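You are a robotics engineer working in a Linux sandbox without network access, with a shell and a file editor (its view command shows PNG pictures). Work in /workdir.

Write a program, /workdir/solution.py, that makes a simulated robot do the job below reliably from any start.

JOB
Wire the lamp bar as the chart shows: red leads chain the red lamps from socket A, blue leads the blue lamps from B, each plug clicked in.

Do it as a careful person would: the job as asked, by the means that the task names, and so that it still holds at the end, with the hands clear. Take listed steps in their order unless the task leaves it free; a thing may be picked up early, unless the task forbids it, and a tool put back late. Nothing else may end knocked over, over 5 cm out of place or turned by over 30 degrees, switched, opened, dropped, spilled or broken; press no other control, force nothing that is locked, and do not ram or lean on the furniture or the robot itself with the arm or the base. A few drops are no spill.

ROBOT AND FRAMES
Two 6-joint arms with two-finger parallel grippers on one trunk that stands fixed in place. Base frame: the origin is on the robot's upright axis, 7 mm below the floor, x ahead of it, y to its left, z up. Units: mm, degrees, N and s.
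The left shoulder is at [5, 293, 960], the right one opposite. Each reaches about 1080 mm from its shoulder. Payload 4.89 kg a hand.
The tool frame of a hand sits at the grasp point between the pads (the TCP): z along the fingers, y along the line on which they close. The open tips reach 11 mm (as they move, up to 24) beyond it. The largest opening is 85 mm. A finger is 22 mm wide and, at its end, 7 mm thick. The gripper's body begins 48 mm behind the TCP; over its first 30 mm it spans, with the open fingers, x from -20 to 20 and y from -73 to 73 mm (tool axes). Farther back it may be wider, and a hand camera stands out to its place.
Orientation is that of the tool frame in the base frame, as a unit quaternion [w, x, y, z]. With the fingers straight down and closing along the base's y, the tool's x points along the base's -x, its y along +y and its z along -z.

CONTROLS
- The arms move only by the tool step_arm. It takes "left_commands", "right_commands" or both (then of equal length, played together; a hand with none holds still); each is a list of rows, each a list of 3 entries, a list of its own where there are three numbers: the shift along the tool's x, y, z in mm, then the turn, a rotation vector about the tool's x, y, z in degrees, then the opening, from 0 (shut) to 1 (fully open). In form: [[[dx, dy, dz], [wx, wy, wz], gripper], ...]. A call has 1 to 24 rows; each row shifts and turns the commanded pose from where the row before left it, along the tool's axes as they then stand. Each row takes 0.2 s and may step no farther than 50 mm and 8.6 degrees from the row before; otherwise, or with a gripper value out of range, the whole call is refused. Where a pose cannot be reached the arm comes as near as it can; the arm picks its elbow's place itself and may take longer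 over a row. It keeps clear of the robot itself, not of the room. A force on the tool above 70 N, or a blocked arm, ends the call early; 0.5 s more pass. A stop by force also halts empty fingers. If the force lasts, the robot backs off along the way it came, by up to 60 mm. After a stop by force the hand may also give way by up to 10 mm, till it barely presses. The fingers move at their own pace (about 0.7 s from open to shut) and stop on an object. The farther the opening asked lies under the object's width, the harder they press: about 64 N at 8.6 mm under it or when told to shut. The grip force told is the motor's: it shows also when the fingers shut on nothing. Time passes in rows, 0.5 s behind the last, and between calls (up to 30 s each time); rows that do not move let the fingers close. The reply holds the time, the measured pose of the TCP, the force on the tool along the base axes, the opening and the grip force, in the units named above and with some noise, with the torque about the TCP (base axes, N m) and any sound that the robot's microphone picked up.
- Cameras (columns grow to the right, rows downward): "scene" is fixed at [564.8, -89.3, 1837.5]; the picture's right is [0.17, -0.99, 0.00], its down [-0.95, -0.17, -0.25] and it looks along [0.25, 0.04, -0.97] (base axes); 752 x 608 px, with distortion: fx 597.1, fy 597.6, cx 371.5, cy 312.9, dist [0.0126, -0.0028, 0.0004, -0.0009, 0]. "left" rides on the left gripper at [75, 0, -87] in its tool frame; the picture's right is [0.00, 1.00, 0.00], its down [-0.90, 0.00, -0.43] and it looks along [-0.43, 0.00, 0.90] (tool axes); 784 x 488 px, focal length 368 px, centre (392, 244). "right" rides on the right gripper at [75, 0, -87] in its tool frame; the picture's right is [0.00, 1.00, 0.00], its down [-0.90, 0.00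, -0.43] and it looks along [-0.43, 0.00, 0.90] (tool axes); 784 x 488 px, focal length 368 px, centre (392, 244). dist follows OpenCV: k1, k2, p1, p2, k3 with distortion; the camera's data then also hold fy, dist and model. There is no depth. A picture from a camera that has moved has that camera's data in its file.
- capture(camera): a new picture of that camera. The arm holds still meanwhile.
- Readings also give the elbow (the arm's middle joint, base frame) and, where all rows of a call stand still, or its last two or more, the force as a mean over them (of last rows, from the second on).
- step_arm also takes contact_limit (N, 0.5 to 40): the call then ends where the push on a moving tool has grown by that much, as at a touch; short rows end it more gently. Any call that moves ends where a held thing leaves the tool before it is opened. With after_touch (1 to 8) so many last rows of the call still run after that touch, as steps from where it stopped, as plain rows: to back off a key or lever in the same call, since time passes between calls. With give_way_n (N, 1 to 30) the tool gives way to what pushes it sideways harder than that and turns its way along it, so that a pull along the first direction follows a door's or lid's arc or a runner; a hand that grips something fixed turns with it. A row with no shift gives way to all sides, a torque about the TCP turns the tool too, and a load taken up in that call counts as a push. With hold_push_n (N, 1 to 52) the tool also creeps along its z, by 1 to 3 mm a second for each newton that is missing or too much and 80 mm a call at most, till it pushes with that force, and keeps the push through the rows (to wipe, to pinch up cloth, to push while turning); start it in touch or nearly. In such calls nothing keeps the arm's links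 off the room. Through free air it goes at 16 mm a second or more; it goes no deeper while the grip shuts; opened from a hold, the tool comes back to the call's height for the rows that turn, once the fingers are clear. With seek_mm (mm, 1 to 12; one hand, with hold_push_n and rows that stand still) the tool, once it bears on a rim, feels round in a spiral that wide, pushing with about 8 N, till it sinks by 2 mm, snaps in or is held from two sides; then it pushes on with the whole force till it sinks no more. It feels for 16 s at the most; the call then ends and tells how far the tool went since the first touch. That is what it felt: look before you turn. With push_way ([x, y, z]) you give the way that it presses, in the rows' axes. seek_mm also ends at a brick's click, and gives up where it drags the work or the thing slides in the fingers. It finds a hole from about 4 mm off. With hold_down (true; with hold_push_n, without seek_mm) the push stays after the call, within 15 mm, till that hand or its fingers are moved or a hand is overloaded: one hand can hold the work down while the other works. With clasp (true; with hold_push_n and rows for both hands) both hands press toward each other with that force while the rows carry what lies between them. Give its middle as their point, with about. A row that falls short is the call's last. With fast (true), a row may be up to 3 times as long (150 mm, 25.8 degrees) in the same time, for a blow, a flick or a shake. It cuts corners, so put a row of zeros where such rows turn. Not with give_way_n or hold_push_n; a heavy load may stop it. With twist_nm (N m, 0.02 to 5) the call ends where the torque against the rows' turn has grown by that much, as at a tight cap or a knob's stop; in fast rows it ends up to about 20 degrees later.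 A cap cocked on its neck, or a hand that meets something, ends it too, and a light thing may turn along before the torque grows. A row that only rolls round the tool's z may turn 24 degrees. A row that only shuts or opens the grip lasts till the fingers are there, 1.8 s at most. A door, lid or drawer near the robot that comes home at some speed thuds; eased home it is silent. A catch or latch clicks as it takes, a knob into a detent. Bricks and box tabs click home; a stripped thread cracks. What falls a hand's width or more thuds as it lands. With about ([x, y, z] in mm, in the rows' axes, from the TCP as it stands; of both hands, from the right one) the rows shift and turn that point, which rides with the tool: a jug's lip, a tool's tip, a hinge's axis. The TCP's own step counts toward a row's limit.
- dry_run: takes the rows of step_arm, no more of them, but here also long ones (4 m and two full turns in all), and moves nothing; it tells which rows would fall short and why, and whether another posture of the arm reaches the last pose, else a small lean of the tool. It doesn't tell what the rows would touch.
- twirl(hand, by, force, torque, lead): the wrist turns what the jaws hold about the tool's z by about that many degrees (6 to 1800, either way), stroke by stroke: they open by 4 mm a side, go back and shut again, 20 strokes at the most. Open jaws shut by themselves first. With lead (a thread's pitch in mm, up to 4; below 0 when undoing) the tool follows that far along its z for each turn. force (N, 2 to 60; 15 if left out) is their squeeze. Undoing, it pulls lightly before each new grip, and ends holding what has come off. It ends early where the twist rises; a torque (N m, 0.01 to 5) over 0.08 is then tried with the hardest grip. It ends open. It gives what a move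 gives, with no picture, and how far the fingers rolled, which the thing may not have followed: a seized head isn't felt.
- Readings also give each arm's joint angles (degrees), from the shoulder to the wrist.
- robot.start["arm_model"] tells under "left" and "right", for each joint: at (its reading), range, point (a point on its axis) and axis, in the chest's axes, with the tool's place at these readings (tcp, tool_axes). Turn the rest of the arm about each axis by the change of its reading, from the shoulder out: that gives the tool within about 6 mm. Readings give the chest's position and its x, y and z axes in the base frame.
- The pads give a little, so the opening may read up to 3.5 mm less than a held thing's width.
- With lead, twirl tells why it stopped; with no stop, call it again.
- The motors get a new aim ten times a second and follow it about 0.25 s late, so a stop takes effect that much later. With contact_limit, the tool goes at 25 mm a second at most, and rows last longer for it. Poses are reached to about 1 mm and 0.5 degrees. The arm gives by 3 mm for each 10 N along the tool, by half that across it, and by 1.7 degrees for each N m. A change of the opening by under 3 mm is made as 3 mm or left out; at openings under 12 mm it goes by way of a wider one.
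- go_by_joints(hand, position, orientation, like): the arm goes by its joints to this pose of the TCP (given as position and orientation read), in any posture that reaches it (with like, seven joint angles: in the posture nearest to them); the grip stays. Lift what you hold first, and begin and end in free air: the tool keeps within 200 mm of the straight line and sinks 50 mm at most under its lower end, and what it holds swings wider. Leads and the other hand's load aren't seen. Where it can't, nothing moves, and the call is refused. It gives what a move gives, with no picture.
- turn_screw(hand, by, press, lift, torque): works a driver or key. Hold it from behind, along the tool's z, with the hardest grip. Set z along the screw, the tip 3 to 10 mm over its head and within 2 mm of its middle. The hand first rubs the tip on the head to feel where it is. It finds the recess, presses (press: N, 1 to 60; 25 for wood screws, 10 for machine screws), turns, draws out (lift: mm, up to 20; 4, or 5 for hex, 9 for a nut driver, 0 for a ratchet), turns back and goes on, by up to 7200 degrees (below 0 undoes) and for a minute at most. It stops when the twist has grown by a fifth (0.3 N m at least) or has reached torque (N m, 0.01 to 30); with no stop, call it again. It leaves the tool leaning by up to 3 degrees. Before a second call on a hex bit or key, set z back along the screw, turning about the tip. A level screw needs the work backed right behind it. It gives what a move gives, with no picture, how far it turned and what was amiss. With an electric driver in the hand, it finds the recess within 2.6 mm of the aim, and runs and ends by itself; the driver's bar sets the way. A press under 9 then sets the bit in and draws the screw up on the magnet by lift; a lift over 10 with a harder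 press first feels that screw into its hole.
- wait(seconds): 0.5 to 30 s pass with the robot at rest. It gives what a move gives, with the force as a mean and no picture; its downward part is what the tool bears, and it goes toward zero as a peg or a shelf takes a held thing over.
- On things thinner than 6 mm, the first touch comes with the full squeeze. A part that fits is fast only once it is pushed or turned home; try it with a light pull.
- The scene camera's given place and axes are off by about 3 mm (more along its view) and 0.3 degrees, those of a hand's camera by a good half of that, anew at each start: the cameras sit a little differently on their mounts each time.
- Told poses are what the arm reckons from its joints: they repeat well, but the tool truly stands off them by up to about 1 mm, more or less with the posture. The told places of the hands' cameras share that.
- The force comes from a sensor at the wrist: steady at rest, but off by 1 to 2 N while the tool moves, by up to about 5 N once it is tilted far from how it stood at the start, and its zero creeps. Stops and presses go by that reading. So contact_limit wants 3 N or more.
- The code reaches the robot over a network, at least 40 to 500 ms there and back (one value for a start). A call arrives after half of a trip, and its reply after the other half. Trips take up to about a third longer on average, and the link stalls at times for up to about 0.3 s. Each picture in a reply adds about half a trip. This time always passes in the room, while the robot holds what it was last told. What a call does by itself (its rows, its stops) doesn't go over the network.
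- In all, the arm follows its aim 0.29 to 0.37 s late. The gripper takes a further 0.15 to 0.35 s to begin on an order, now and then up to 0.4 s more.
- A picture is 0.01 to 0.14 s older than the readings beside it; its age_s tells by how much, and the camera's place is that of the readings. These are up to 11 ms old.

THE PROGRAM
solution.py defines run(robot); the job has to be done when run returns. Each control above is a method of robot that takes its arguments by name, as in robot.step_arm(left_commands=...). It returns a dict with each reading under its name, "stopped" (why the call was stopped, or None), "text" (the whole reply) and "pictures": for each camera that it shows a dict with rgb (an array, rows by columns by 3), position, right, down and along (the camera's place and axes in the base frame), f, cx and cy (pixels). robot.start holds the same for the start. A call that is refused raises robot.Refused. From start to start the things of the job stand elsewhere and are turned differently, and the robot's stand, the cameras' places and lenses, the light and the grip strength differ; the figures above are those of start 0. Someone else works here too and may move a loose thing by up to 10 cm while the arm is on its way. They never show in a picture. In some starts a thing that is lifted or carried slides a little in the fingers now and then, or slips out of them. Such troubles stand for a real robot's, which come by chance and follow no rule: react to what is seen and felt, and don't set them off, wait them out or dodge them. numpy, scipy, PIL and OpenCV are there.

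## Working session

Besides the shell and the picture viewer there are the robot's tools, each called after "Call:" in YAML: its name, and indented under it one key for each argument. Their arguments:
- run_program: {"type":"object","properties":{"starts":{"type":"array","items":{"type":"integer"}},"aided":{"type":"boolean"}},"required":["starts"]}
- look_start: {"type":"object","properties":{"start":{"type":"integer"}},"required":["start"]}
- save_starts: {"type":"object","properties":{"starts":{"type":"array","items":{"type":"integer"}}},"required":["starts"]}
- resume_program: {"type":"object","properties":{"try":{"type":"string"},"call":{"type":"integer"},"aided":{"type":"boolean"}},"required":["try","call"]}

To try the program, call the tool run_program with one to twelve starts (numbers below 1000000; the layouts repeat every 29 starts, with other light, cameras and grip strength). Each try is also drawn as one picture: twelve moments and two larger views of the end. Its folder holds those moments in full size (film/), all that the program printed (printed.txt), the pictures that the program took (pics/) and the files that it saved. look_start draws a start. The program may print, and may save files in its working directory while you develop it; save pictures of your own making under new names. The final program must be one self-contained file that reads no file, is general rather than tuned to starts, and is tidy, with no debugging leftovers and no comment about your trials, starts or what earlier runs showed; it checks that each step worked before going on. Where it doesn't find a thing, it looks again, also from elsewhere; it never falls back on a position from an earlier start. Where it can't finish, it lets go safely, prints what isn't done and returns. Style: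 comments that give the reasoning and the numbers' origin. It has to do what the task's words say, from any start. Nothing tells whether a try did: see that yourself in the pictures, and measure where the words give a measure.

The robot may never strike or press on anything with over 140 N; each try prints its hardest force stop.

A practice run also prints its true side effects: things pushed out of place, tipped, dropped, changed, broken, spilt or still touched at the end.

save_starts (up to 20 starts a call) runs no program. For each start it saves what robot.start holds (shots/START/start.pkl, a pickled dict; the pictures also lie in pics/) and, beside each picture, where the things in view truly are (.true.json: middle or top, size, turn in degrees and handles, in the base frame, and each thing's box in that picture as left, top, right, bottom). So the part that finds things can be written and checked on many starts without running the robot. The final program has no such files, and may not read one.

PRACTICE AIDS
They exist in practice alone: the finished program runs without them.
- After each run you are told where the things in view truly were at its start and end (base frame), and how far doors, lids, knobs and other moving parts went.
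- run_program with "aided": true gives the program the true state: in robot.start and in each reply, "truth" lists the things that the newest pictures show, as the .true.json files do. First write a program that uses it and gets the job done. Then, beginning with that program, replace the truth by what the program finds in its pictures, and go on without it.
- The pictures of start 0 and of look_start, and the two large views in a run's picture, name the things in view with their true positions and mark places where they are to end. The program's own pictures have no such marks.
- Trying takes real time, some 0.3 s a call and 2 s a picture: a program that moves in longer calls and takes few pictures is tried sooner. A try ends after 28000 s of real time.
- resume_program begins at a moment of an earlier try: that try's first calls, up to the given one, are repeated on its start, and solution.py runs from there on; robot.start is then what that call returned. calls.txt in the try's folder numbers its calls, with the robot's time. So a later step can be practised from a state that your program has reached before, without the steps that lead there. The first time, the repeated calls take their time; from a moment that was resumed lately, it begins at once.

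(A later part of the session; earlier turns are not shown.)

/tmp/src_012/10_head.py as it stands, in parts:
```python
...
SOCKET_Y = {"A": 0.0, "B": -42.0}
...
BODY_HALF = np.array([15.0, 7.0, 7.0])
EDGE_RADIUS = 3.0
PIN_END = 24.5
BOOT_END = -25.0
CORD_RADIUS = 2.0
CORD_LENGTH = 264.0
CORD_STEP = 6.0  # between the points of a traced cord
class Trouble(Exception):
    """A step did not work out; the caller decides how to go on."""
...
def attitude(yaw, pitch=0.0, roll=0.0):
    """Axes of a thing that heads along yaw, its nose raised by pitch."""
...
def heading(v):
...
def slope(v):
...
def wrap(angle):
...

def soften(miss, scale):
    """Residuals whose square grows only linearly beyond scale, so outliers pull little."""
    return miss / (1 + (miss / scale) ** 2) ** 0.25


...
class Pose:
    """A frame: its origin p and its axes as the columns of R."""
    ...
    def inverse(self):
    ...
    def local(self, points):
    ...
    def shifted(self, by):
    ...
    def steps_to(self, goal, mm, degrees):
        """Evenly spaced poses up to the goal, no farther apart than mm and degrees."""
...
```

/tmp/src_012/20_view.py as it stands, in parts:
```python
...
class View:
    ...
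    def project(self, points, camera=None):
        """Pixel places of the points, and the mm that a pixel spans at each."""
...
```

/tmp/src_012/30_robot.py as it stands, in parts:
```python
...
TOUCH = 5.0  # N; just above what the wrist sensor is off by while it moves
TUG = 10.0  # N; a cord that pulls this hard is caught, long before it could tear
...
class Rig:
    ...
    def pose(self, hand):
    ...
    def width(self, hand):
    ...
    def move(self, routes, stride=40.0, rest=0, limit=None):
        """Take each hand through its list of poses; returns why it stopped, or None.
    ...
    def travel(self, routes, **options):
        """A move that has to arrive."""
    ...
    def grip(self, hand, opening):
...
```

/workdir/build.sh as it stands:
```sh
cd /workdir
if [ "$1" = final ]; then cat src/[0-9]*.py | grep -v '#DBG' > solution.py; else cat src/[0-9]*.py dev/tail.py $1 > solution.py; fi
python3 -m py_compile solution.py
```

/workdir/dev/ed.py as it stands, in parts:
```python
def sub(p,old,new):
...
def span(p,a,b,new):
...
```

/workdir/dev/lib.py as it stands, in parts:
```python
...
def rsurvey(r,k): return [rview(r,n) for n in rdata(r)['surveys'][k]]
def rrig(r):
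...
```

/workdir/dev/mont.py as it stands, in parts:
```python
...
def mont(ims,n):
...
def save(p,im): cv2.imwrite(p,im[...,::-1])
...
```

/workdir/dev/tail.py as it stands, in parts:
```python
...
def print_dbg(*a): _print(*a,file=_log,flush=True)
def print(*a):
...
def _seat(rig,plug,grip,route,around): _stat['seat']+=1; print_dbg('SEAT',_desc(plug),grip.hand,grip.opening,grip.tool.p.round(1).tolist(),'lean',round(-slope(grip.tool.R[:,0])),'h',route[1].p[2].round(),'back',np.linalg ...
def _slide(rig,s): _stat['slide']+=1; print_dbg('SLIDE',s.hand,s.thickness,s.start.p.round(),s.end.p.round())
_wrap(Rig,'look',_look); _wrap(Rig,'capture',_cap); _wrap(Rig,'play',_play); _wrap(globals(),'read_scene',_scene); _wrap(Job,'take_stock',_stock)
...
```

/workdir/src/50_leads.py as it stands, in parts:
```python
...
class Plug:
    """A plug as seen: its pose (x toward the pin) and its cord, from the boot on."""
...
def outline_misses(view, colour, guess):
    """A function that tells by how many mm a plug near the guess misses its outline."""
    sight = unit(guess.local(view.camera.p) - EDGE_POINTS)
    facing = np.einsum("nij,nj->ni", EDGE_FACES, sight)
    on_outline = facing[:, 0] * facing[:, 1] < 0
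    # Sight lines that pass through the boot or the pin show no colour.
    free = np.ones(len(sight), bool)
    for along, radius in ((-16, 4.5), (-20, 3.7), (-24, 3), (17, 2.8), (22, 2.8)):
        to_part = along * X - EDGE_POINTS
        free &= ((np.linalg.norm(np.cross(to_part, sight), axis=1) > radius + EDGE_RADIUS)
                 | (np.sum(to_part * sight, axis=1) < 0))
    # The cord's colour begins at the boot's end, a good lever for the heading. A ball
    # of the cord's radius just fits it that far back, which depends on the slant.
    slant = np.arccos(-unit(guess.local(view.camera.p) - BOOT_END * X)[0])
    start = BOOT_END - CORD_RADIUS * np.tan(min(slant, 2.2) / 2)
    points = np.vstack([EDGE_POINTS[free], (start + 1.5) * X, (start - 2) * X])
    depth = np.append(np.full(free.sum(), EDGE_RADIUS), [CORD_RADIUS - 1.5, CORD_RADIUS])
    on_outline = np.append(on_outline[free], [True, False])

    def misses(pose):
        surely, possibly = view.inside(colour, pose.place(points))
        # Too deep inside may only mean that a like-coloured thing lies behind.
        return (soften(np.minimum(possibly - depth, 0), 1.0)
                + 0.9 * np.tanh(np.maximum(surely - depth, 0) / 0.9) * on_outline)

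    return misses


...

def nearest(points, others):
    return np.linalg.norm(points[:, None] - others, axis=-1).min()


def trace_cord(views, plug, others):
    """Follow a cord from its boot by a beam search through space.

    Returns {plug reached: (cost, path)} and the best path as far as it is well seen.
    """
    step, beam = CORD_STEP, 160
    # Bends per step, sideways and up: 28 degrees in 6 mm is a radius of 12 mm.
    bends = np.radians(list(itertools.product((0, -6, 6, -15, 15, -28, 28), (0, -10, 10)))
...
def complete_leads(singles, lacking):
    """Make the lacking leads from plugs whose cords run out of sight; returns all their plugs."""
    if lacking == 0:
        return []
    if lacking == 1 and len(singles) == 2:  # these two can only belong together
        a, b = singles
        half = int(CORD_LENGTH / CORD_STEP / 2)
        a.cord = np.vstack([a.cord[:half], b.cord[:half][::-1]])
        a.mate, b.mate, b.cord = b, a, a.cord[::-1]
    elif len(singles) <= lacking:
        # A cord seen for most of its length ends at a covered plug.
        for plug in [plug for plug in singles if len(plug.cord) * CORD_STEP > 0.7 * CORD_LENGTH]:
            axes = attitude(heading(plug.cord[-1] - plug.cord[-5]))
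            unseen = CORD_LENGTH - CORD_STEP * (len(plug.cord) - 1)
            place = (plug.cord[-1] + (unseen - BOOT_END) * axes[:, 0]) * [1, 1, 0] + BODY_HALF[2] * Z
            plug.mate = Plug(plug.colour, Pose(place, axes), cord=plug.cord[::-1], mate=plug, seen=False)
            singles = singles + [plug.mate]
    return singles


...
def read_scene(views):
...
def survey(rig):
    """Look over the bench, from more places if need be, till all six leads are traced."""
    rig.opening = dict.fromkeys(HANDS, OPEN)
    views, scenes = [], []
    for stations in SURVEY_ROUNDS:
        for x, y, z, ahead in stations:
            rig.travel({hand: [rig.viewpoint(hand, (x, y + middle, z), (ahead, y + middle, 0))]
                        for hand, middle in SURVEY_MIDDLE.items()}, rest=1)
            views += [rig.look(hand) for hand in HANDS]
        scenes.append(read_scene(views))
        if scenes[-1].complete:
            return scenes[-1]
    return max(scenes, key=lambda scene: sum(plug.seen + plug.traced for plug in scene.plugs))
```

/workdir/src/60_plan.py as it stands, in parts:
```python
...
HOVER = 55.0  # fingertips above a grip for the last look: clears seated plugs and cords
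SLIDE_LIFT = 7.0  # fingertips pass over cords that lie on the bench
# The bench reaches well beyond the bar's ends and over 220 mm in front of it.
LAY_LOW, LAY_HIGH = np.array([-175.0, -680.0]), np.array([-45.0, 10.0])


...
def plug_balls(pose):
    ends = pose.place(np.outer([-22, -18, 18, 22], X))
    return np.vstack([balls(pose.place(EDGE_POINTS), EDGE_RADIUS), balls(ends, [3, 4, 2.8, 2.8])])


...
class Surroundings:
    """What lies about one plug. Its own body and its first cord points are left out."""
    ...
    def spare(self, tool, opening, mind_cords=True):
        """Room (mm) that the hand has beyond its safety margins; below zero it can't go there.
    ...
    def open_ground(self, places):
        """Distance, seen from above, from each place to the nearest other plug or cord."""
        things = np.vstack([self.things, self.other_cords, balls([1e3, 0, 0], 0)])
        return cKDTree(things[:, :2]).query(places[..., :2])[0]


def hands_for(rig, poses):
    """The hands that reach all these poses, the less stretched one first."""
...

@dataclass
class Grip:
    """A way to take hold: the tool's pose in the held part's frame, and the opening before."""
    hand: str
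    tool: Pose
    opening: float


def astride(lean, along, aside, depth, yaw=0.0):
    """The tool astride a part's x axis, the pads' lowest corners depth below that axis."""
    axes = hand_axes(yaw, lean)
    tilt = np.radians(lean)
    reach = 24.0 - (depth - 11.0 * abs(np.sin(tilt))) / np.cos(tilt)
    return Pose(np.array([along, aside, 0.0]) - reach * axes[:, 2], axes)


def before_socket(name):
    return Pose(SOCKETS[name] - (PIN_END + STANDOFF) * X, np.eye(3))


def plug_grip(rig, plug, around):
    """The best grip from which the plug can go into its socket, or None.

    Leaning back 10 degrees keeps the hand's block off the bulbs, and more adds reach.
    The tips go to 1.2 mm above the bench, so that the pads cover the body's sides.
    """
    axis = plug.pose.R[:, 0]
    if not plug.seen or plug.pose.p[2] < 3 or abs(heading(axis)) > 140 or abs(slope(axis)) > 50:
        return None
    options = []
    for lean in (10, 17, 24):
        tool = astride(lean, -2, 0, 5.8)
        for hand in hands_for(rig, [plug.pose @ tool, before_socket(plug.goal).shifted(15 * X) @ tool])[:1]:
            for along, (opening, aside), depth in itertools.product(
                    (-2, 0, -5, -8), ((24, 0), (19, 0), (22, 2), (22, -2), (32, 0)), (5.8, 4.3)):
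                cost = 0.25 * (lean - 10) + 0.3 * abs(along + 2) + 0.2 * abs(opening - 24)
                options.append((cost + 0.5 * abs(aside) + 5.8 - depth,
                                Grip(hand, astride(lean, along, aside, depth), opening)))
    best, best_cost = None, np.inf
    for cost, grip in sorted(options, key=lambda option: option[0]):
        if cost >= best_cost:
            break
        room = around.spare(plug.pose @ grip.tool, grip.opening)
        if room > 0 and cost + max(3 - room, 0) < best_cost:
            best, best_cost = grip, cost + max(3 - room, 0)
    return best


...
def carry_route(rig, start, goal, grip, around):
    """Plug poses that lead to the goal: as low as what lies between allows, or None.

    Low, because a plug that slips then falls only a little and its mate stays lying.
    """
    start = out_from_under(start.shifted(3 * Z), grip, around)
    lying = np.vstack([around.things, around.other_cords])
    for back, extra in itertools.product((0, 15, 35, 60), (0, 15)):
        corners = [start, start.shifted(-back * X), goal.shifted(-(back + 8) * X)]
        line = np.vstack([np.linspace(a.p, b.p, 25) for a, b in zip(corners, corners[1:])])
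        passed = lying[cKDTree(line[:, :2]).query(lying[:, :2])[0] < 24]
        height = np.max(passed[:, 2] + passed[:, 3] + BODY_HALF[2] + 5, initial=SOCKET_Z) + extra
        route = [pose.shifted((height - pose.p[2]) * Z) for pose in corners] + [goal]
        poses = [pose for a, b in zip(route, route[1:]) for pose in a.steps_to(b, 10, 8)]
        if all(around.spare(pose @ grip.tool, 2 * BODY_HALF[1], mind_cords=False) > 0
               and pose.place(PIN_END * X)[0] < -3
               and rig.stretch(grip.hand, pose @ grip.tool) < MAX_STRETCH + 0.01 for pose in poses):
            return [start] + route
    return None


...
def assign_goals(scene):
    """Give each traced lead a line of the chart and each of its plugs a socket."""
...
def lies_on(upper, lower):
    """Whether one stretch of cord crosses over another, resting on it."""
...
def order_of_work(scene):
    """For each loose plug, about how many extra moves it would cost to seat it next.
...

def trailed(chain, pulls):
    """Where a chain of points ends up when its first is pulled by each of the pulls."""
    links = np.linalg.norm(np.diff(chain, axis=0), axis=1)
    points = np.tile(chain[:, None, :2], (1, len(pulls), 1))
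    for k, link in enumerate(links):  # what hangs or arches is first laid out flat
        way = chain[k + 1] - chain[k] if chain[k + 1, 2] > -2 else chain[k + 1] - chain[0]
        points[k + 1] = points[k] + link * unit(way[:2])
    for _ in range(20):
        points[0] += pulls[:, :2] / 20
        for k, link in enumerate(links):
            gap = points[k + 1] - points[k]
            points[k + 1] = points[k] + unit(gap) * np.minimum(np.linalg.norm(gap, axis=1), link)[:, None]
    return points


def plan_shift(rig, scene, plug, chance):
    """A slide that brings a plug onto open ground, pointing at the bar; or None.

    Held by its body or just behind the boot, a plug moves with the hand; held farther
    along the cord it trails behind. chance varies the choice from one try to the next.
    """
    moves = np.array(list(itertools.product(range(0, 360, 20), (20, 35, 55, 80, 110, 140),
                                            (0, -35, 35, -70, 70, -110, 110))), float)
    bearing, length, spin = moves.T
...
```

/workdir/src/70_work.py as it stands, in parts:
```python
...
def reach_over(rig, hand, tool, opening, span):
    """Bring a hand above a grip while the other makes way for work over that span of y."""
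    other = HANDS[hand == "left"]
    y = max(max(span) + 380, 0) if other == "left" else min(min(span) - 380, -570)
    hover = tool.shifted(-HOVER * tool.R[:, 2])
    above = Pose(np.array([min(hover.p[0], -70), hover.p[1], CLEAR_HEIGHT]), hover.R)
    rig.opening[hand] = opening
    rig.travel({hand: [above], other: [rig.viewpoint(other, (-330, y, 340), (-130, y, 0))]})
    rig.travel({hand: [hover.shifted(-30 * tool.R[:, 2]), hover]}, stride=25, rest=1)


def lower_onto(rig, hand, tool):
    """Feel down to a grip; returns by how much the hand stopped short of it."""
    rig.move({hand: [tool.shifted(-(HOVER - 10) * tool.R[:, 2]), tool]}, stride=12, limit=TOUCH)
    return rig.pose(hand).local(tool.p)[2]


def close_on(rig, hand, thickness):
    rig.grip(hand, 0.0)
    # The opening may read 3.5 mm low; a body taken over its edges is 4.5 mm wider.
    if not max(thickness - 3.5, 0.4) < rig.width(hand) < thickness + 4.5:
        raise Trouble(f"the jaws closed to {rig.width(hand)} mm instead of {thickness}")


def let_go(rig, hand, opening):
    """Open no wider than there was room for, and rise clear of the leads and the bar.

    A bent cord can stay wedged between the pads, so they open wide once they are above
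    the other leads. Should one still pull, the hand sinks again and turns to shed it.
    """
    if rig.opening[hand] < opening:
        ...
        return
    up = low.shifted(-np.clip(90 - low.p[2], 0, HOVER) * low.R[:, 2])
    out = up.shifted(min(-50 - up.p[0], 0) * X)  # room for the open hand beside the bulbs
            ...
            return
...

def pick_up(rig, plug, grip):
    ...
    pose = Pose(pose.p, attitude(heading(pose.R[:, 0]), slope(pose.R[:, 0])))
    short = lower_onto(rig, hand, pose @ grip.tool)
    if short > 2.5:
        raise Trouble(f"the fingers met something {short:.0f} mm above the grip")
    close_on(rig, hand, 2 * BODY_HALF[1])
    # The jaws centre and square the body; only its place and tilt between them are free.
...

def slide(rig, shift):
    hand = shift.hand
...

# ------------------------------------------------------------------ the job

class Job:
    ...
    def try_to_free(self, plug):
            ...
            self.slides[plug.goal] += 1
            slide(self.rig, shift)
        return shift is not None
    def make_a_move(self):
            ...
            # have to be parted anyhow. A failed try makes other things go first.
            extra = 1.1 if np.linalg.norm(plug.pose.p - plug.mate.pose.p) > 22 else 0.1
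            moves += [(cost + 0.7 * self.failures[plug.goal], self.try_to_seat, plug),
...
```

View /workdir/v/a.png

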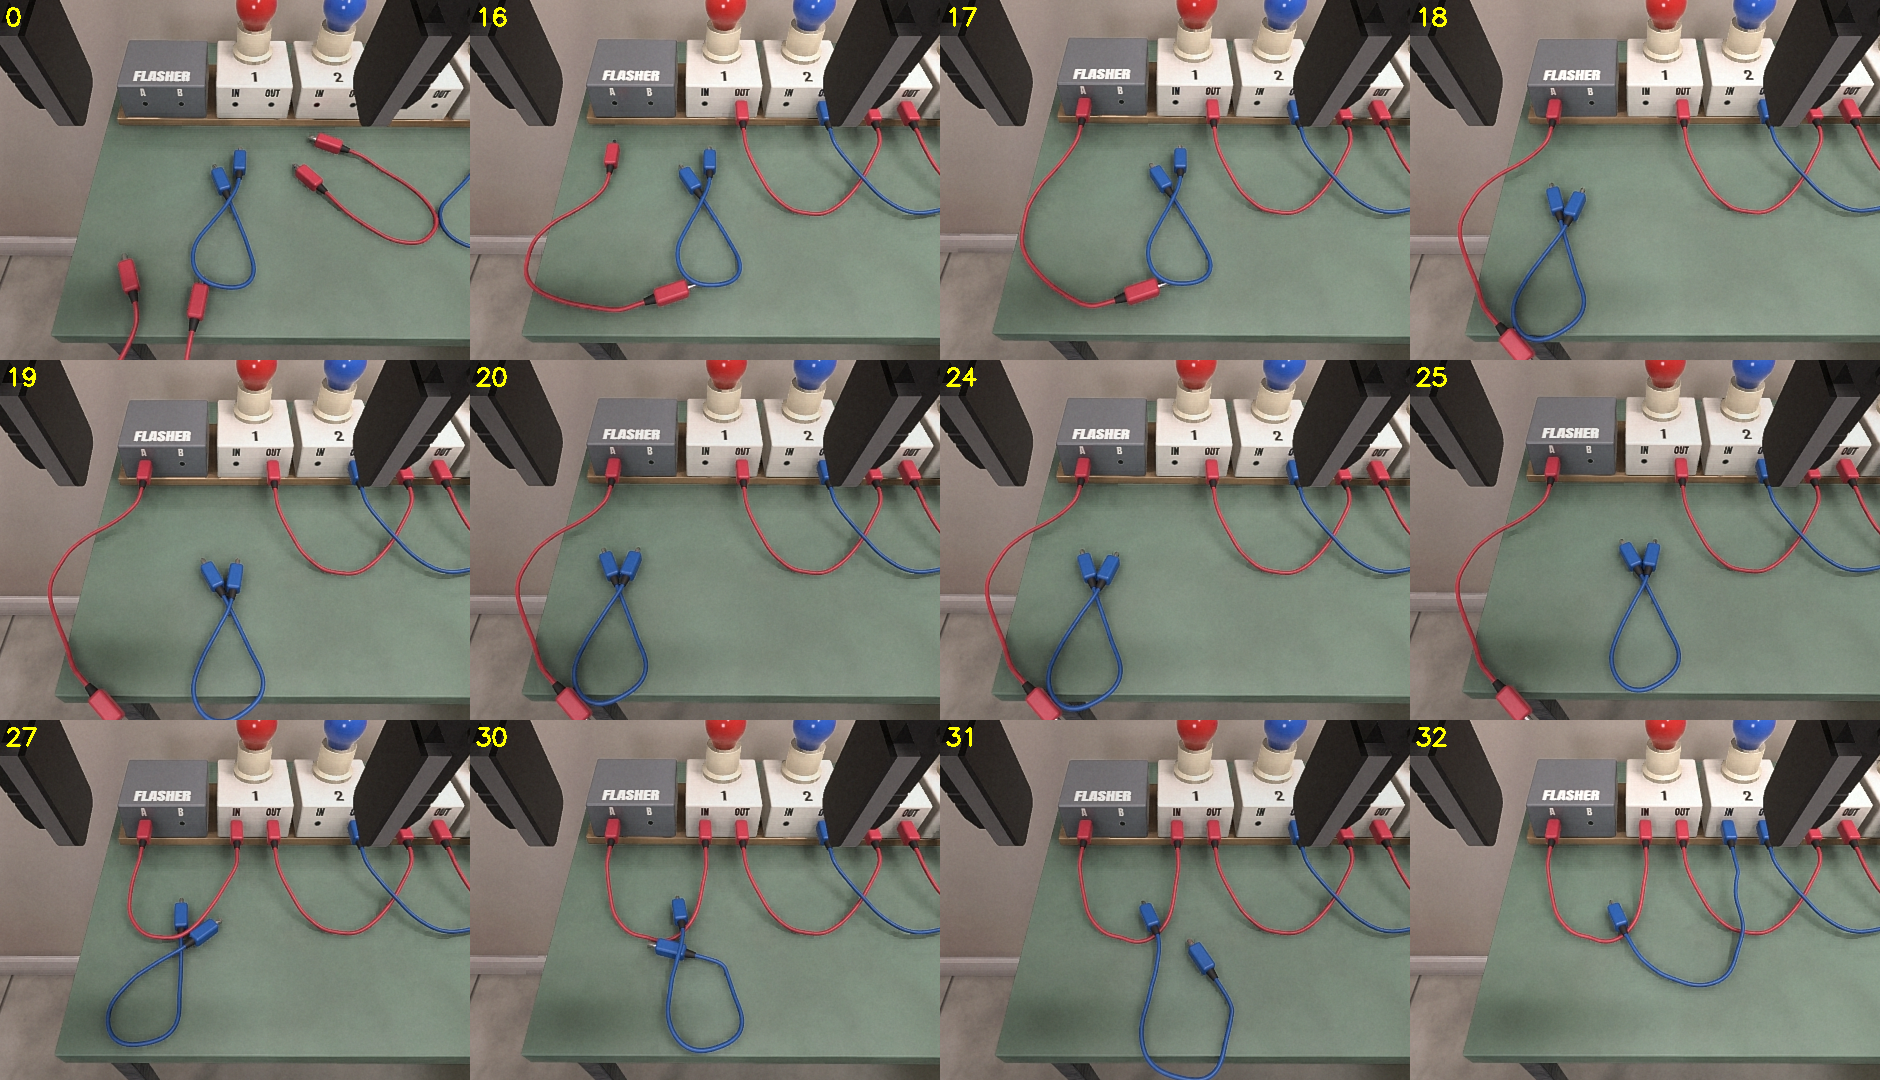

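```bash
cd /workdir/dev; cat ../runs/01[234]_*/log.txt | grep '^SURVEY' | awk '$4==8 && $8==6{f=int($10*5)/5; F[f]++; l=int($12/10)*10; L[l]++} END{for(k in F) print "flaw",k,F[k]; for(k in L) print "link",k,L[k]}' | sort -k1,1 -k2n | tr '\n' ';'; echo; grep -h '^SEAT' ../runs/01[234]_*/log.txt | sed 's/.*flaw \([0-9.]*\) L \([0-9]*\) link \([-0-9]*\).*/\1 \2 \3/' | sort -rn | head -8 | tr '\n' ';'; echo
cat > a.py <<'E'
from lib import *
import re
# closest mates in the first survey of each layout
for d in sorted(glob.glob('/workdir/runs/0[01][7024]_*')+glob.glob('/workdir/runs/013_*')):
    try: L=[l for l in open(d+'/log.txt') if l.startswith('      .')][:12]
    except: continue
    P=[(np.array(eval(re.search(r'\[.*\]',l).group())),l.split('goal')[1].strip(),int(re.search(r'yaw (\S+)',l).group(1))) for l in L]
    o=[f'{a[1]}/{b[1]} {np.linalg.norm(a[0]-b[0]):.0f}' for a,b in itertools.combinations(P,2) if np.linalg.norm(a[0]-b[0])<38]
    if o: print(d.split('/')[-1],o)
E
python3 a.py
```

```text
flaw 0.4 61;flaw 0.6 213;flaw 0.8 45;flaw 1 22;flaw 1.2 21;flaw 1.4 6;flaw 1.6 9;flaw 1.8 6;link 0 86;link 10 231;link 20 40;link 30 12;link 40 3;link 50 1;link 60 4;link 70 2;link 80 1;link 90 3;
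1.86 280 69;1.14 265 13;1.07 266 12;0.92 266 8;0.81 268 7;0.79 263 15;0.78 268 10;0.78 264 12;
007_start0 ['4 IN/2 OUT 31']
010_start1 ['3 OUT/4 IN 19', '5 IN/4 IN 38', '1 IN/B 37', '2 IN/B 34']
010_start2 ['A/1 IN 33']
010_start28 ['4 IN/2 OUT 31', '6 IN/4 OUT 33', '2 IN/B 33']
010_start4 ['1 IN/A 34']
010_start5 ['3 IN/1 OUT 25']
010_start6 ['2 OUT/4 IN 25']
012_start10 ['4 IN/2 OUT 30']
012_start12 ['5 IN/3 OUT 38', '2 OUT/4 IN 32']
012_start13 ['B/2 IN 32']
012_start14 ['4 IN/2 OUT 32']
012_start15 ['6 IN/4 OUT 34']
012_start16 ['3 OUT/4 IN 25']
013_start22 ['3 IN/1 OUT 38']
013_start23 ['3 OUT/5 IN 33', '5 IN/4 OUT 21']
013_start24 ['1 OUT/3 IN 32', '1 IN/B 26', 'B/2 IN 38']
013_start25 ['1 OUT/2 IN 24', '3 OUT/4 IN 37', '1 IN/B 19']
014_start26 ['1 IN/A 27']
014_start28 ['4 IN/2 OUT 31', '6 IN/4 OUT 33', '2 IN/B 33']
```

```bash
cd /workdir/dev; cat > b.py <<'E'
from ed import *
span('src/60_plan.py','@dataclass\nclass Shift','def trailed(','''@dataclass
class Hold:
    """A place to take a lead by: a point of its cord, or with index 0 the plug itself."""
    hand: str
    tool: Pose
    opening: float
    thickness: float
    pivot: np.ndarray
    index: int


def holds_on_lead(rig, scene, plug):
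    """The free places to take a lead near one plug: its body, nose or pin, or its cord."""
    parts = []
    if plug.seen and plug.pose.p[2] > 3 and abs(slope(plug.pose.R[:, 0])) < 30:
        # At 28 mm the pads stay 2 mm ahead of the body and hold the pin alone.
        for along, radius in ((0, BODY_HALF[1]), (9, BODY_HALF[1]), (17, BODY_HALF[1]),
                              (28, PIN_RADIUS)):
            parts.append((0, plug.pose.place(along * X), plug.pose.R[:, 0], 2 * radius))
    for index in (*range(2, 8), *range(9, 34, 3)):
        if index + 2 < len(plug.cord) and plug.cord[index, 2] > -1:
            way = plug.cord[index - 2] - plug.cord[index + 2]
            if abs(slope(way)) < 45:
                parts.append((index, plug.cord[index], way, 2 * CORD_RADIUS))
    for index, pivot, way, thickness in parts:
        around = Surroundings(scene, plug, slice(max(index - 4, 0), index + 5), own_body=index > 2)
        opening, depth = thickness + 8, min(pivot[2] - 1.0, 8.0)
        for yaw in (0, 180):
            for lean in (0, 9):
                tool = Pose(pivot, attitude(heading(way))) @ astride(lean, 0, 0, depth, yaw)
                hands = hands_for(rig, [tool, hovering(tool)])
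                if (hands and abs(heading(-tool.R[:, 0])) < MAX_YAW
                        and around.spare(tool, opening) > 0):
                    yield Hold(hands[0], tool, opening, thickness, pivot, index)
                    break


''')
span('src/60_plan.py','def plan_shift(',None,'''def off_ground(places):
    """By how many mm each place lies outside the part of the bench that is good for plugs."""
    return np.maximum(np.maximum(LAY_LOW - places, places - LAY_HIGH), 0).sum(axis=-1)


def place_cost(plug, around, places, yaws):
    """How badly a plug would lie at these places and yaws, in mm of room that it lacks."""
    # Lying across, a plug needs more distance from the boxes for the hand's width.
    near_side = places + np.outer(25 * abs(np.sin(np.radians(yaws))), [1, 0])
    cost = (np.maximum(ELBOW_ROOM - around.open_ground(places), 0)
            + np.maximum(off_ground(places), off_ground(near_side))
            + 0.25 * np.maximum(abs(wrap(yaws)) - 50, 0))
    if plug.goal:
        # On the wrong side of its mate a plug would put a twist in the cord.
        side = np.sign(SOCKET_Y[plug.goal] - SOCKET_Y[plug.mate.goal])
        beside = side * (places - plug.mate.pose.p[:2]) @ plug.mate.pose.R[:2, 1]
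        cost += 0.25 * np.maximum(20 - beside, 0) + 0.02 * abs(places[:, 1] - SOCKET_Y[plug.goal])
    return cost


def shift_costs(scene, plug, around, hold, pulls, spins):
    """The cost of each pull and spin of a hold, and how high the hold must be lifted for it."""
    # Held itself or just behind the boot, a plug moves with the hand. Held 50 mm or more
    # along the cord it trails limply, and a loose mate comes half the way too.
    limp = 1.0 if plug.pose.p[2] < 0 else np.clip((hold.index - 1) / 8, 0, 1)
    ends = hold.pivot + pulls
    carried = ends + [attitude(spin) @ (plug.pose.p - hold.pivot) for spin in spins]
    chain = trailed(np.vstack([plug.cord[hold.index::-1], plug.pose.p]), pulls)
    cost = ((1 - limp) * place_cost(plug, around, carried[:, :2], heading(plug.pose.R[:, 0]) + spins)
            + limp * place_cost(plug, around, chain[-1], heading(chain[-1] - chain[-2])))
    far_part = plug.cord[min(hold.index + 12, len(plug.cord) - 1):]
    if plug.mate and not plug.mate.socket:
        mate = plug.mate.pose
        far_part = np.vstack([far_part, plug_balls(mate)[:, :3]])
        cost += 0.5 * (off_ground((mate.p + 0.5 * limp * pulls)[:, :2])
                       + limp * max(ELBOW_ROOM - np.linalg.norm(mate.p - plug.pose.p), 0))

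    # The rest of the cord has to stay slack. Bends under 30 mm in radius at its ends
    # would spring open and fling the plug about.
    chord = plug.cord[-1] - ends
    slack = CORD_STEP * (len(plug.cord) - hold.index) - np.linalg.norm(chord, axis=1)
    ways = (heading(plug.cord[hold.index + 2] - hold.pivot) + spins,
            heading(plug.cord[-1] - plug.cord[-3]))
    bends = [np.radians(abs(wrap(way - heading(chord)))) for way in ways]
    cost += 0.15 * np.maximum(30 * sum(bend - np.sin(bend) for bend in bends) - slack, 0)
    cost[slack < 25] = np.inf

    # The moving cord shoves other loose plugs ahead of it.
    swept = np.linspace(0.2 * pulls, pulls, 10)
    for other in scene.plugs:
        if other not in (plug, plug.mate) and not other.socket:
            cost += 5 * (flat_distance(other.pose.p - 0.7 * swept, plug.cord).min(axis=0) < 10)
    # Over its own lead the plug has to be lifted, the more the farther it droops from the
    # hold. That only parts the two if it is the upper one.
    hops = flat_distance(np.vstack([hold.pivot + swept, plug.pose.p + swept]), far_part).min(axis=0) < 8
    cost += hops * (2 + 10 * lies_on(far_part, plug.cord[:hold.index + 8]))
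    lifts = np.where(hops, min(22 + 4 * hold.index, 60), SLIDE_LIFT)

    # Other things equal: short moves, holds near the plug, and away from the bench's edge.
    cost += (0.04 * np.linalg.norm(pulls, axis=1) + 0.03 * abs(spins) + 0.15 * hold.index
             + 2 * (hold.thickness < 10) + 0.3 * np.maximum(LAY_LOW[0] - 30 - ends[:, 0], 0))
    return cost, lifts


def plan_shift(rig, scene, plug, chance):
    """A move that brings a plug onto open ground, pointing at the bar.

    Returns the hold, the tool's pose at the end and the lift on the way, or None.
    chance varies the choice from one try to the next.
    """
    bearings, lengths, spins = np.array(list(itertools.product(
        range(0, 360, 20), (20, 35, 55, 80, 110, 140), (0, -35, 35, -70, 70, -110, 110))), float).T
    pulls = lengths[:, None] * [attitude(bearing)[:, 0] for bearing in bearings]
    around = Surroundings(scene, plug, slice(0, len(plug.cord)))
    options = []
    for hold in holds_on_lead(rig, scene, plug):
        cost, lifts = shift_costs(scene, plug, around, hold, pulls, spins)
        cost += chance.uniform(0, 2, len(cost)) + chance.uniform(0, 2)
        possible = np.isfinite(cost) & (abs(heading(-hold.tool.R[:, 0]) + spins) < MAX_YAW)
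        options += [(cost[k], hold, k, lifts[k]) for k in np.flatnonzero(possible)]
    for _, hold, k, lift in sorted(options, key=lambda option: option[0])[:1500]:
        end = Pose(hold.pivot + pulls[k], attitude(spins[k])) @ hold.tool.shifted(-hold.pivot)
        poses = [end.shifted(SLIDE_LIFT * Z)]
        poses += [pose.shifted(lift * Z) for pose in hold.tool.steps_to(end, 10, 10)]
        if (hold.hand in hands_for(rig, [end, hovering(end)])
                and all(around.spare(pose, hold.thickness) > 0 for pose in poses)):
            print_dbg("shift", round(_, 1), "idx", hold.index, "at", plug.pose.local(hold.pivot)[0].round(), [int(bearings[k]), int(lengths[k]), int(spins[k])], "lift", lift)  #DBG
            return hold, end, lift
    return None


''')
sub('src/60_plan.py',"SLIDE_LIFT = 7.0  # fingertips pass over cords that lie on the bench\n","""SLIDE_LIFT = 7.0  # fingertips pass over cords that lie on the bench
ELBOW_ROOM = 36.0  # round a plug's middle: an opened finger and 10 mm to spare
MAX_YAW = 125.0  # turned farther, the hand has its camera over the lamps
""")
sub('src/60_plan.py',"""        return cKDTree(things[:, :2]).query(places[..., :2])[0]
""","""        return flat_distance(places, things)
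""")
sub('src/60_plan.py',"lying[cKDTree(line[:, :2]).query(lying[:, :2])[0] < 24]","lying[flat_distance(lying, line) < 24]")
sub('src/60_plan.py',"def before_socket(name):",'''def hovering(tool, height=HOVER):
    """The tool drawn back from a grip, along its fingers."""
    return tool.shifted(-height * tool.R[:, 2])


def before_socket(name):''')
sub('src/60_plan.py',"""        for hand in hands_for(rig, [plug.pose @ tool, before_socket(plug.goal).shifted(15 * X) @ tool])[:1]:
""","""        taken, pushed = plug.pose @ tool, before_socket(plug.goal).shifted(15 * X) @ tool
        for hand in hands_for(rig, [hovering(taken, HOVER + 30), taken, pushed])[:1]:
""")
sub('src/60_plan.py',"[3, 4, 2.8, 2.8]","[3, 4, PIN_RADIUS, PIN_RADIUS]")
sub('src/50_leads.py',"(17, 2.8), (22, 2.8)","(17, PIN_RADIUS), (22, PIN_RADIUS)")
sub('src/10_head.py',"PIN_END = 24.5\n","PIN_END = 24.5\nPIN_RADIUS = 2.8\n")
sub('src/50_leads.py','''def nearest(points, others):
    return np.linalg.norm(points[:, None] - others, axis=-1).min()


''','')
sub('src/10_head.py','def soften(','''def nearest(points, others):
    """The least distance between two sets of points."""
    return np.linalg.norm(points[:, None] - others, axis=-1).min()


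def flat_distance(places, points):
    """Distance, seen from above, from each place to the nearest of the points."""
    return cKDTree(points[:, :2]).query(places[..., :2])[0]


def soften(''')
# survey: doubtful plugs call for another round
span('src/50_leads.py',"        if scenes[-1].complete:",None,'''        # A plug that is half covered fits poorly; more sight lines settle how it lies.
        if scenes[-1].complete and all(plug.flaw < 1.5 for plug in scenes[-1].plugs):
            break
    return max(scenes[::-1], key=lambda scene: sum(plug.seen + plug.traced for plug in scene.plugs))


''')
span('src/50_leads.py',"        # A cord seen for most of its length","    return singles",'''        # A cord seen for most of its length ends at a covered plug; one that runs downhill
        # or out of sight from a socket may have its plug hanging over the bench's edge.
        for plug in list(singles):
            unseen = CORD_LENGTH - CORD_STEP * (len(plug.cord) - 1)
            if unseen < 0.3 * CORD_LENGTH or plug.socket or plug.cord[-1, 2] < -5:
                axes = attitude(heading(plug.cord[-1] - plug.cord[-5]))
                place = plug.cord[-1] + (unseen - BOOT_END) * axes[:, 0]
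                plug.mate = Plug(plug.colour, Pose(np.append(place[:2], BODY_HALF[2]), axes),
                                 cord=plug.cord[::-1], mate=plug, seen=False)
                singles.append(plug.mate)
''')
span('src/70_work.py','def slide(','# ------------------------------------------------------------------ the job','''def slide(rig, hold, end, lift):
    """Take a lead by a hold, move it just above the bench and set it down at the end."""
    hand, start = hold.hand, hold.tool
    try:
        reach_over(rig, hand, start, hold.opening, (start.p[1], end.p[1]))
        # A lying cord is only 4 mm high, so the tips feel for the bench and rise a hair.
        lying = hold.index > 0 and start.place([11, 0, 24])[2] < 1.5
        lower_onto(rig, hand, start, beyond=4.0 * lying)
        if lying:
            rig.move({hand: [rig.pose(hand).shifted(0.7 * Z)]})
        close_on(rig, hand, hold.thickness)
        rig.travel({hand: [start.shifted(lift * Z), end.shifted(lift * Z)]}, stride=15, limit=TUG)
        rig.move({hand: [end.shifted(Z)]}, stride=8, limit=TOUCH)
    except Trouble:
        if rig.opening[hand] == 0:  # what is held is set down, not dropped
            rig.move({hand: [rig.pose(hand).shifted(-lift * Z)]}, stride=8, limit=TOUCH)
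        raise
    finally:
        let_go(rig, hand, hold.opening)


''')
span('src/70_work.py','def lower_onto(','def close_on','''def lower_onto(rig, hand, tool, beyond=0.0):
    """Feel down to a grip, or at most that many mm beyond it."""
    rig.move({hand: [hovering(tool, HOVER - 10), hovering(tool, -beyond)]}, stride=12, limit=TOUCH)
    short = rig.pose(hand).local(tool.p)[2]
    if short > 2.5:
        raise Trouble(f"the fingers met something {short:.0f} mm above the grip")


''')
sub('src/70_work.py','''    short = lower_onto(rig, hand, pose @ grip.tool)
    if short > 2.5:
        raise Trouble(f"the fingers met something {short:.0f} mm above the grip")
''','''    lower_onto(rig, hand, pose @ grip.tool)
''')
sub('src/70_work.py',"hover = tool.shifted(-HOVER * tool.R[:, 2])","hover = hovering(tool)")
sub('src/70_work.py',"hover.shifted(-30 * tool.R[:, 2])","hovering(hover, 30)")
sub('src/70_work.py',"up = low.shifted(-np.clip(90 - low.p[2], 0, HOVER) * low.R[:, 2])","up = hovering(low, np.clip(90 - low.p[2], 0, HOVER))")
sub('src/70_work.py',"slide(self.rig, shift)","slide(self.rig, *shift)")
sub('src/70_work.py',"plug.mate.pose.p) > 22 else","plug.mate.pose.p) > ELBOW_ROOM else")
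sub('dev/tail.py',"def _slide(rig,s): _stat['slide']+=1; print_dbg('SLIDE',s.hand,s.thickness,s.start.p.round(),s.end.p.round())","def _slide(rig,s,e,l): _stat['slide']+=1; print_dbg('SLIDE',s.hand,s.thickness,s.tool.p.round(),e.p.round(),l)")
E
python3 b.py; cat > a.py <<'E'
from lib import *
ims=[]
for r,k,n,i in [('014_start28',1,'blue',2),('014_start28',17,'blue',2),('014_start28',19,'blue',2),('014_start28',20,'blue',2),('014_start28',27,'blue',2),('013_start22',16,'red',3),('013_start22',17,'red',3),('013_start22',18,'red',3),('013_start22',19,'red',3),('012_start16',11,'red',2),('012_start16',13,'red',2),('012_start7',12,'blue',2)]:
    V=rsurvey(r,k); sc=read_scene(V); assign_goals(sc); rig=rrig(r); C=order_of_work(sc)
    P=sorted([p for p in C if p.colour==n and (k!=1 or p.goal in('B','2 IN'))],key=C.get); v=V[i]; im=v.rgb.copy()
    for p,col in zip(P,[(255,255,0),(0,255,255)]):
        print(r,k,p.goal,round(C[p],1),[h.index for h in holds_on_lead(rig,sc,p)],end=' ')
        s=plan_shift(rig,sc,p,np.random.default_rng(0))
        if s:
            h,e,l=s; q=e@h.tool.inverse()@p.pose; U=lambda x:v.project(x)[0].round().astype(np.int32)
            cv2.arrowedLine(im,U(h.pivot),U((e@h.tool.inverse()).place(h.pivot)),col,1); cv2.line(im,U(q.place(-15*X)),U(q.place(15*X)),col,3)
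    c=v.project(np.array([-130,np.mean([p.pose.p[1] for p in P]),0]))[0].astype(int); u=np.clip(c[0],180,600); ims.append(im[70:400,u-180:u+180][::-1,::-1])
save('/workdir/v/a.png',mont(ims,4))
E
python3 a.py
```

```text
014_start28 1 B 1.8 [0, 0, 0, 9, 12, 15, 18, 27, 27, 30, 33] shift 5.5 idx 0 at 9.0 [80, 80, 0] lift 7.0
014_start28 1 2 IN 4.3 [6, 7, 9, 12, 15, 18, 18, 27, 30, 33] shift 16.7 idx 6 at -56.0 [260, 140, -35] lift 7.0
014_start28 17 B 0.9 [0, 0, 0, 9, 12, 15, 27, 27, 30, 33] shift 8.9 idx 0 at 9.0 [80, 80, 0] lift 7.0
014_start28 17 2 IN 1.7 [0, 6, 7, 9, 12, 15, 18, 18, 30, 33] shift 20.1 idx 0 at 28.0 [220, 80, 0] lift 22.0
014_start28 19 B 0.9 [0, 6, 7, 9, 12, 15, 18, 24, 24, 27, 30, 33] shift 9.4 idx 0 at 28.0 [100, 80, 0] lift 22.0
014_start28 19 2 IN 1.7 [0, 0, 7, 9, 12, 15, 18, 24, 24, 27, 30, 33] shift 13.9 idx 0 at 17.0 [340, 80, 0] lift 7.0
014_start28 20 B 1.3 [0, 6, 7, 9, 12, 24, 24, 27, 30, 33] shift 19.5 idx 0 at 28.0 [300, 20, 0] lift 7.0
014_start28 20 2 IN 1.7 [0, 7, 9, 12, 15, 18, 21, 21, 33] shift 20.8 idx 0 at 28.0 [260, 80, 0] lift 22.0
014_start28 27 B 3.1 [5, 5, 6, 6, 7, 9, 12, 15, 18, 21, 21, 24, 24, 27, 27, 30, 33] shift 14.2 idx 5 at -53.0 [120, 80, 0] lift 42.0
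014_start28 27 2 IN 3.6 [0, 0, 0, 6, 7, 9, 12, 15, 18, 18, 21, 21, 24, 27, 30, 33] shift 18.9 idx 0 at 9.0 [220, 80, 0] lift 22.0
013_start22 16 1 OUT 1.2 [0, 9, 12, 15, 18, 21, 21, 24, 24, 27, 30, 33] shift 12.1 idx 0 at 28.0 [160, 80, -35] lift 22.0
013_start22 16 3 IN 3.3 [3, 4, 5, 6, 7, 9, 12, 15, 18, 18, 21, 21, 24, 27, 30, 33] shift 10.6 idx 3 at -42.0 [220, 80, 0] lift 7.0
013_start22 17 1 OUT 1.6 [6, 7, 9, 12, 15, 18, 18, 21, 24, 27, 30] shift 14.2 idx 9 at -47.0 [60, 55, 0] lift 7.0
013_start22 17 3 IN 4.4 [0, 12, 15, 18, 21, 24, 24, 27, 30, 33] shift 7.4 idx 0 at 28.0 [20, 55, -70] lift 7.0
013_start22 18 1 OUT 2.5 [5, 6, 7, 9, 12, 15, 18, 18, 21, 24, 27, 30, 33] shift 20.3 idx 9 at -47.0 [100, 110, 0] lift 7.0
013_start22 18 3 IN 3.4 [12, 15, 18, 21, 24, 27, 27, 30, 33] shift 42.1 idx 12 at -88.0 [240, 80, 35] lift 60.0
013_start22 19 3 IN 1.8 [0, 0, 9, 9, 12, 12, 15, 15, 18, 21, 24, 27, 27, 30, 33] shift 25.3 idx 0 at 28.0 [40, 80, -70] lift 7.0
013_start22 19 1 OUT 2.0 [4, 5, 6, 7, 9, 12, 15, 15, 18, 18, 21, 24, 27, 30, 30, 33, 33] shift 52.3 idx 4 at -41.0 [300, 140, -70] lift 38.0
012_start16 11 1 IN 0.0 [12, 15, 18, 18, 21, 21, 24, 27, 30, 33] shift 14.3 idx 18 at -122.0 [80, 110, -35] lift 7.0
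012_start16 13 1 IN 0.3 [0, 7, 9, 9, 12, 15, 18, 18, 21, 21, 27, 33] shift 9.5 idx 0 at 28.0 [240, 55, 0] lift 22.0
012_start7 12 B 0.5 [0, 0, 0, 6, 7, 9, 12, 15, 18, 18, 21, 21, 24, 33] shift 2.4 idx 0 at 9.0 [100, 20, 0] lift 7.0
```

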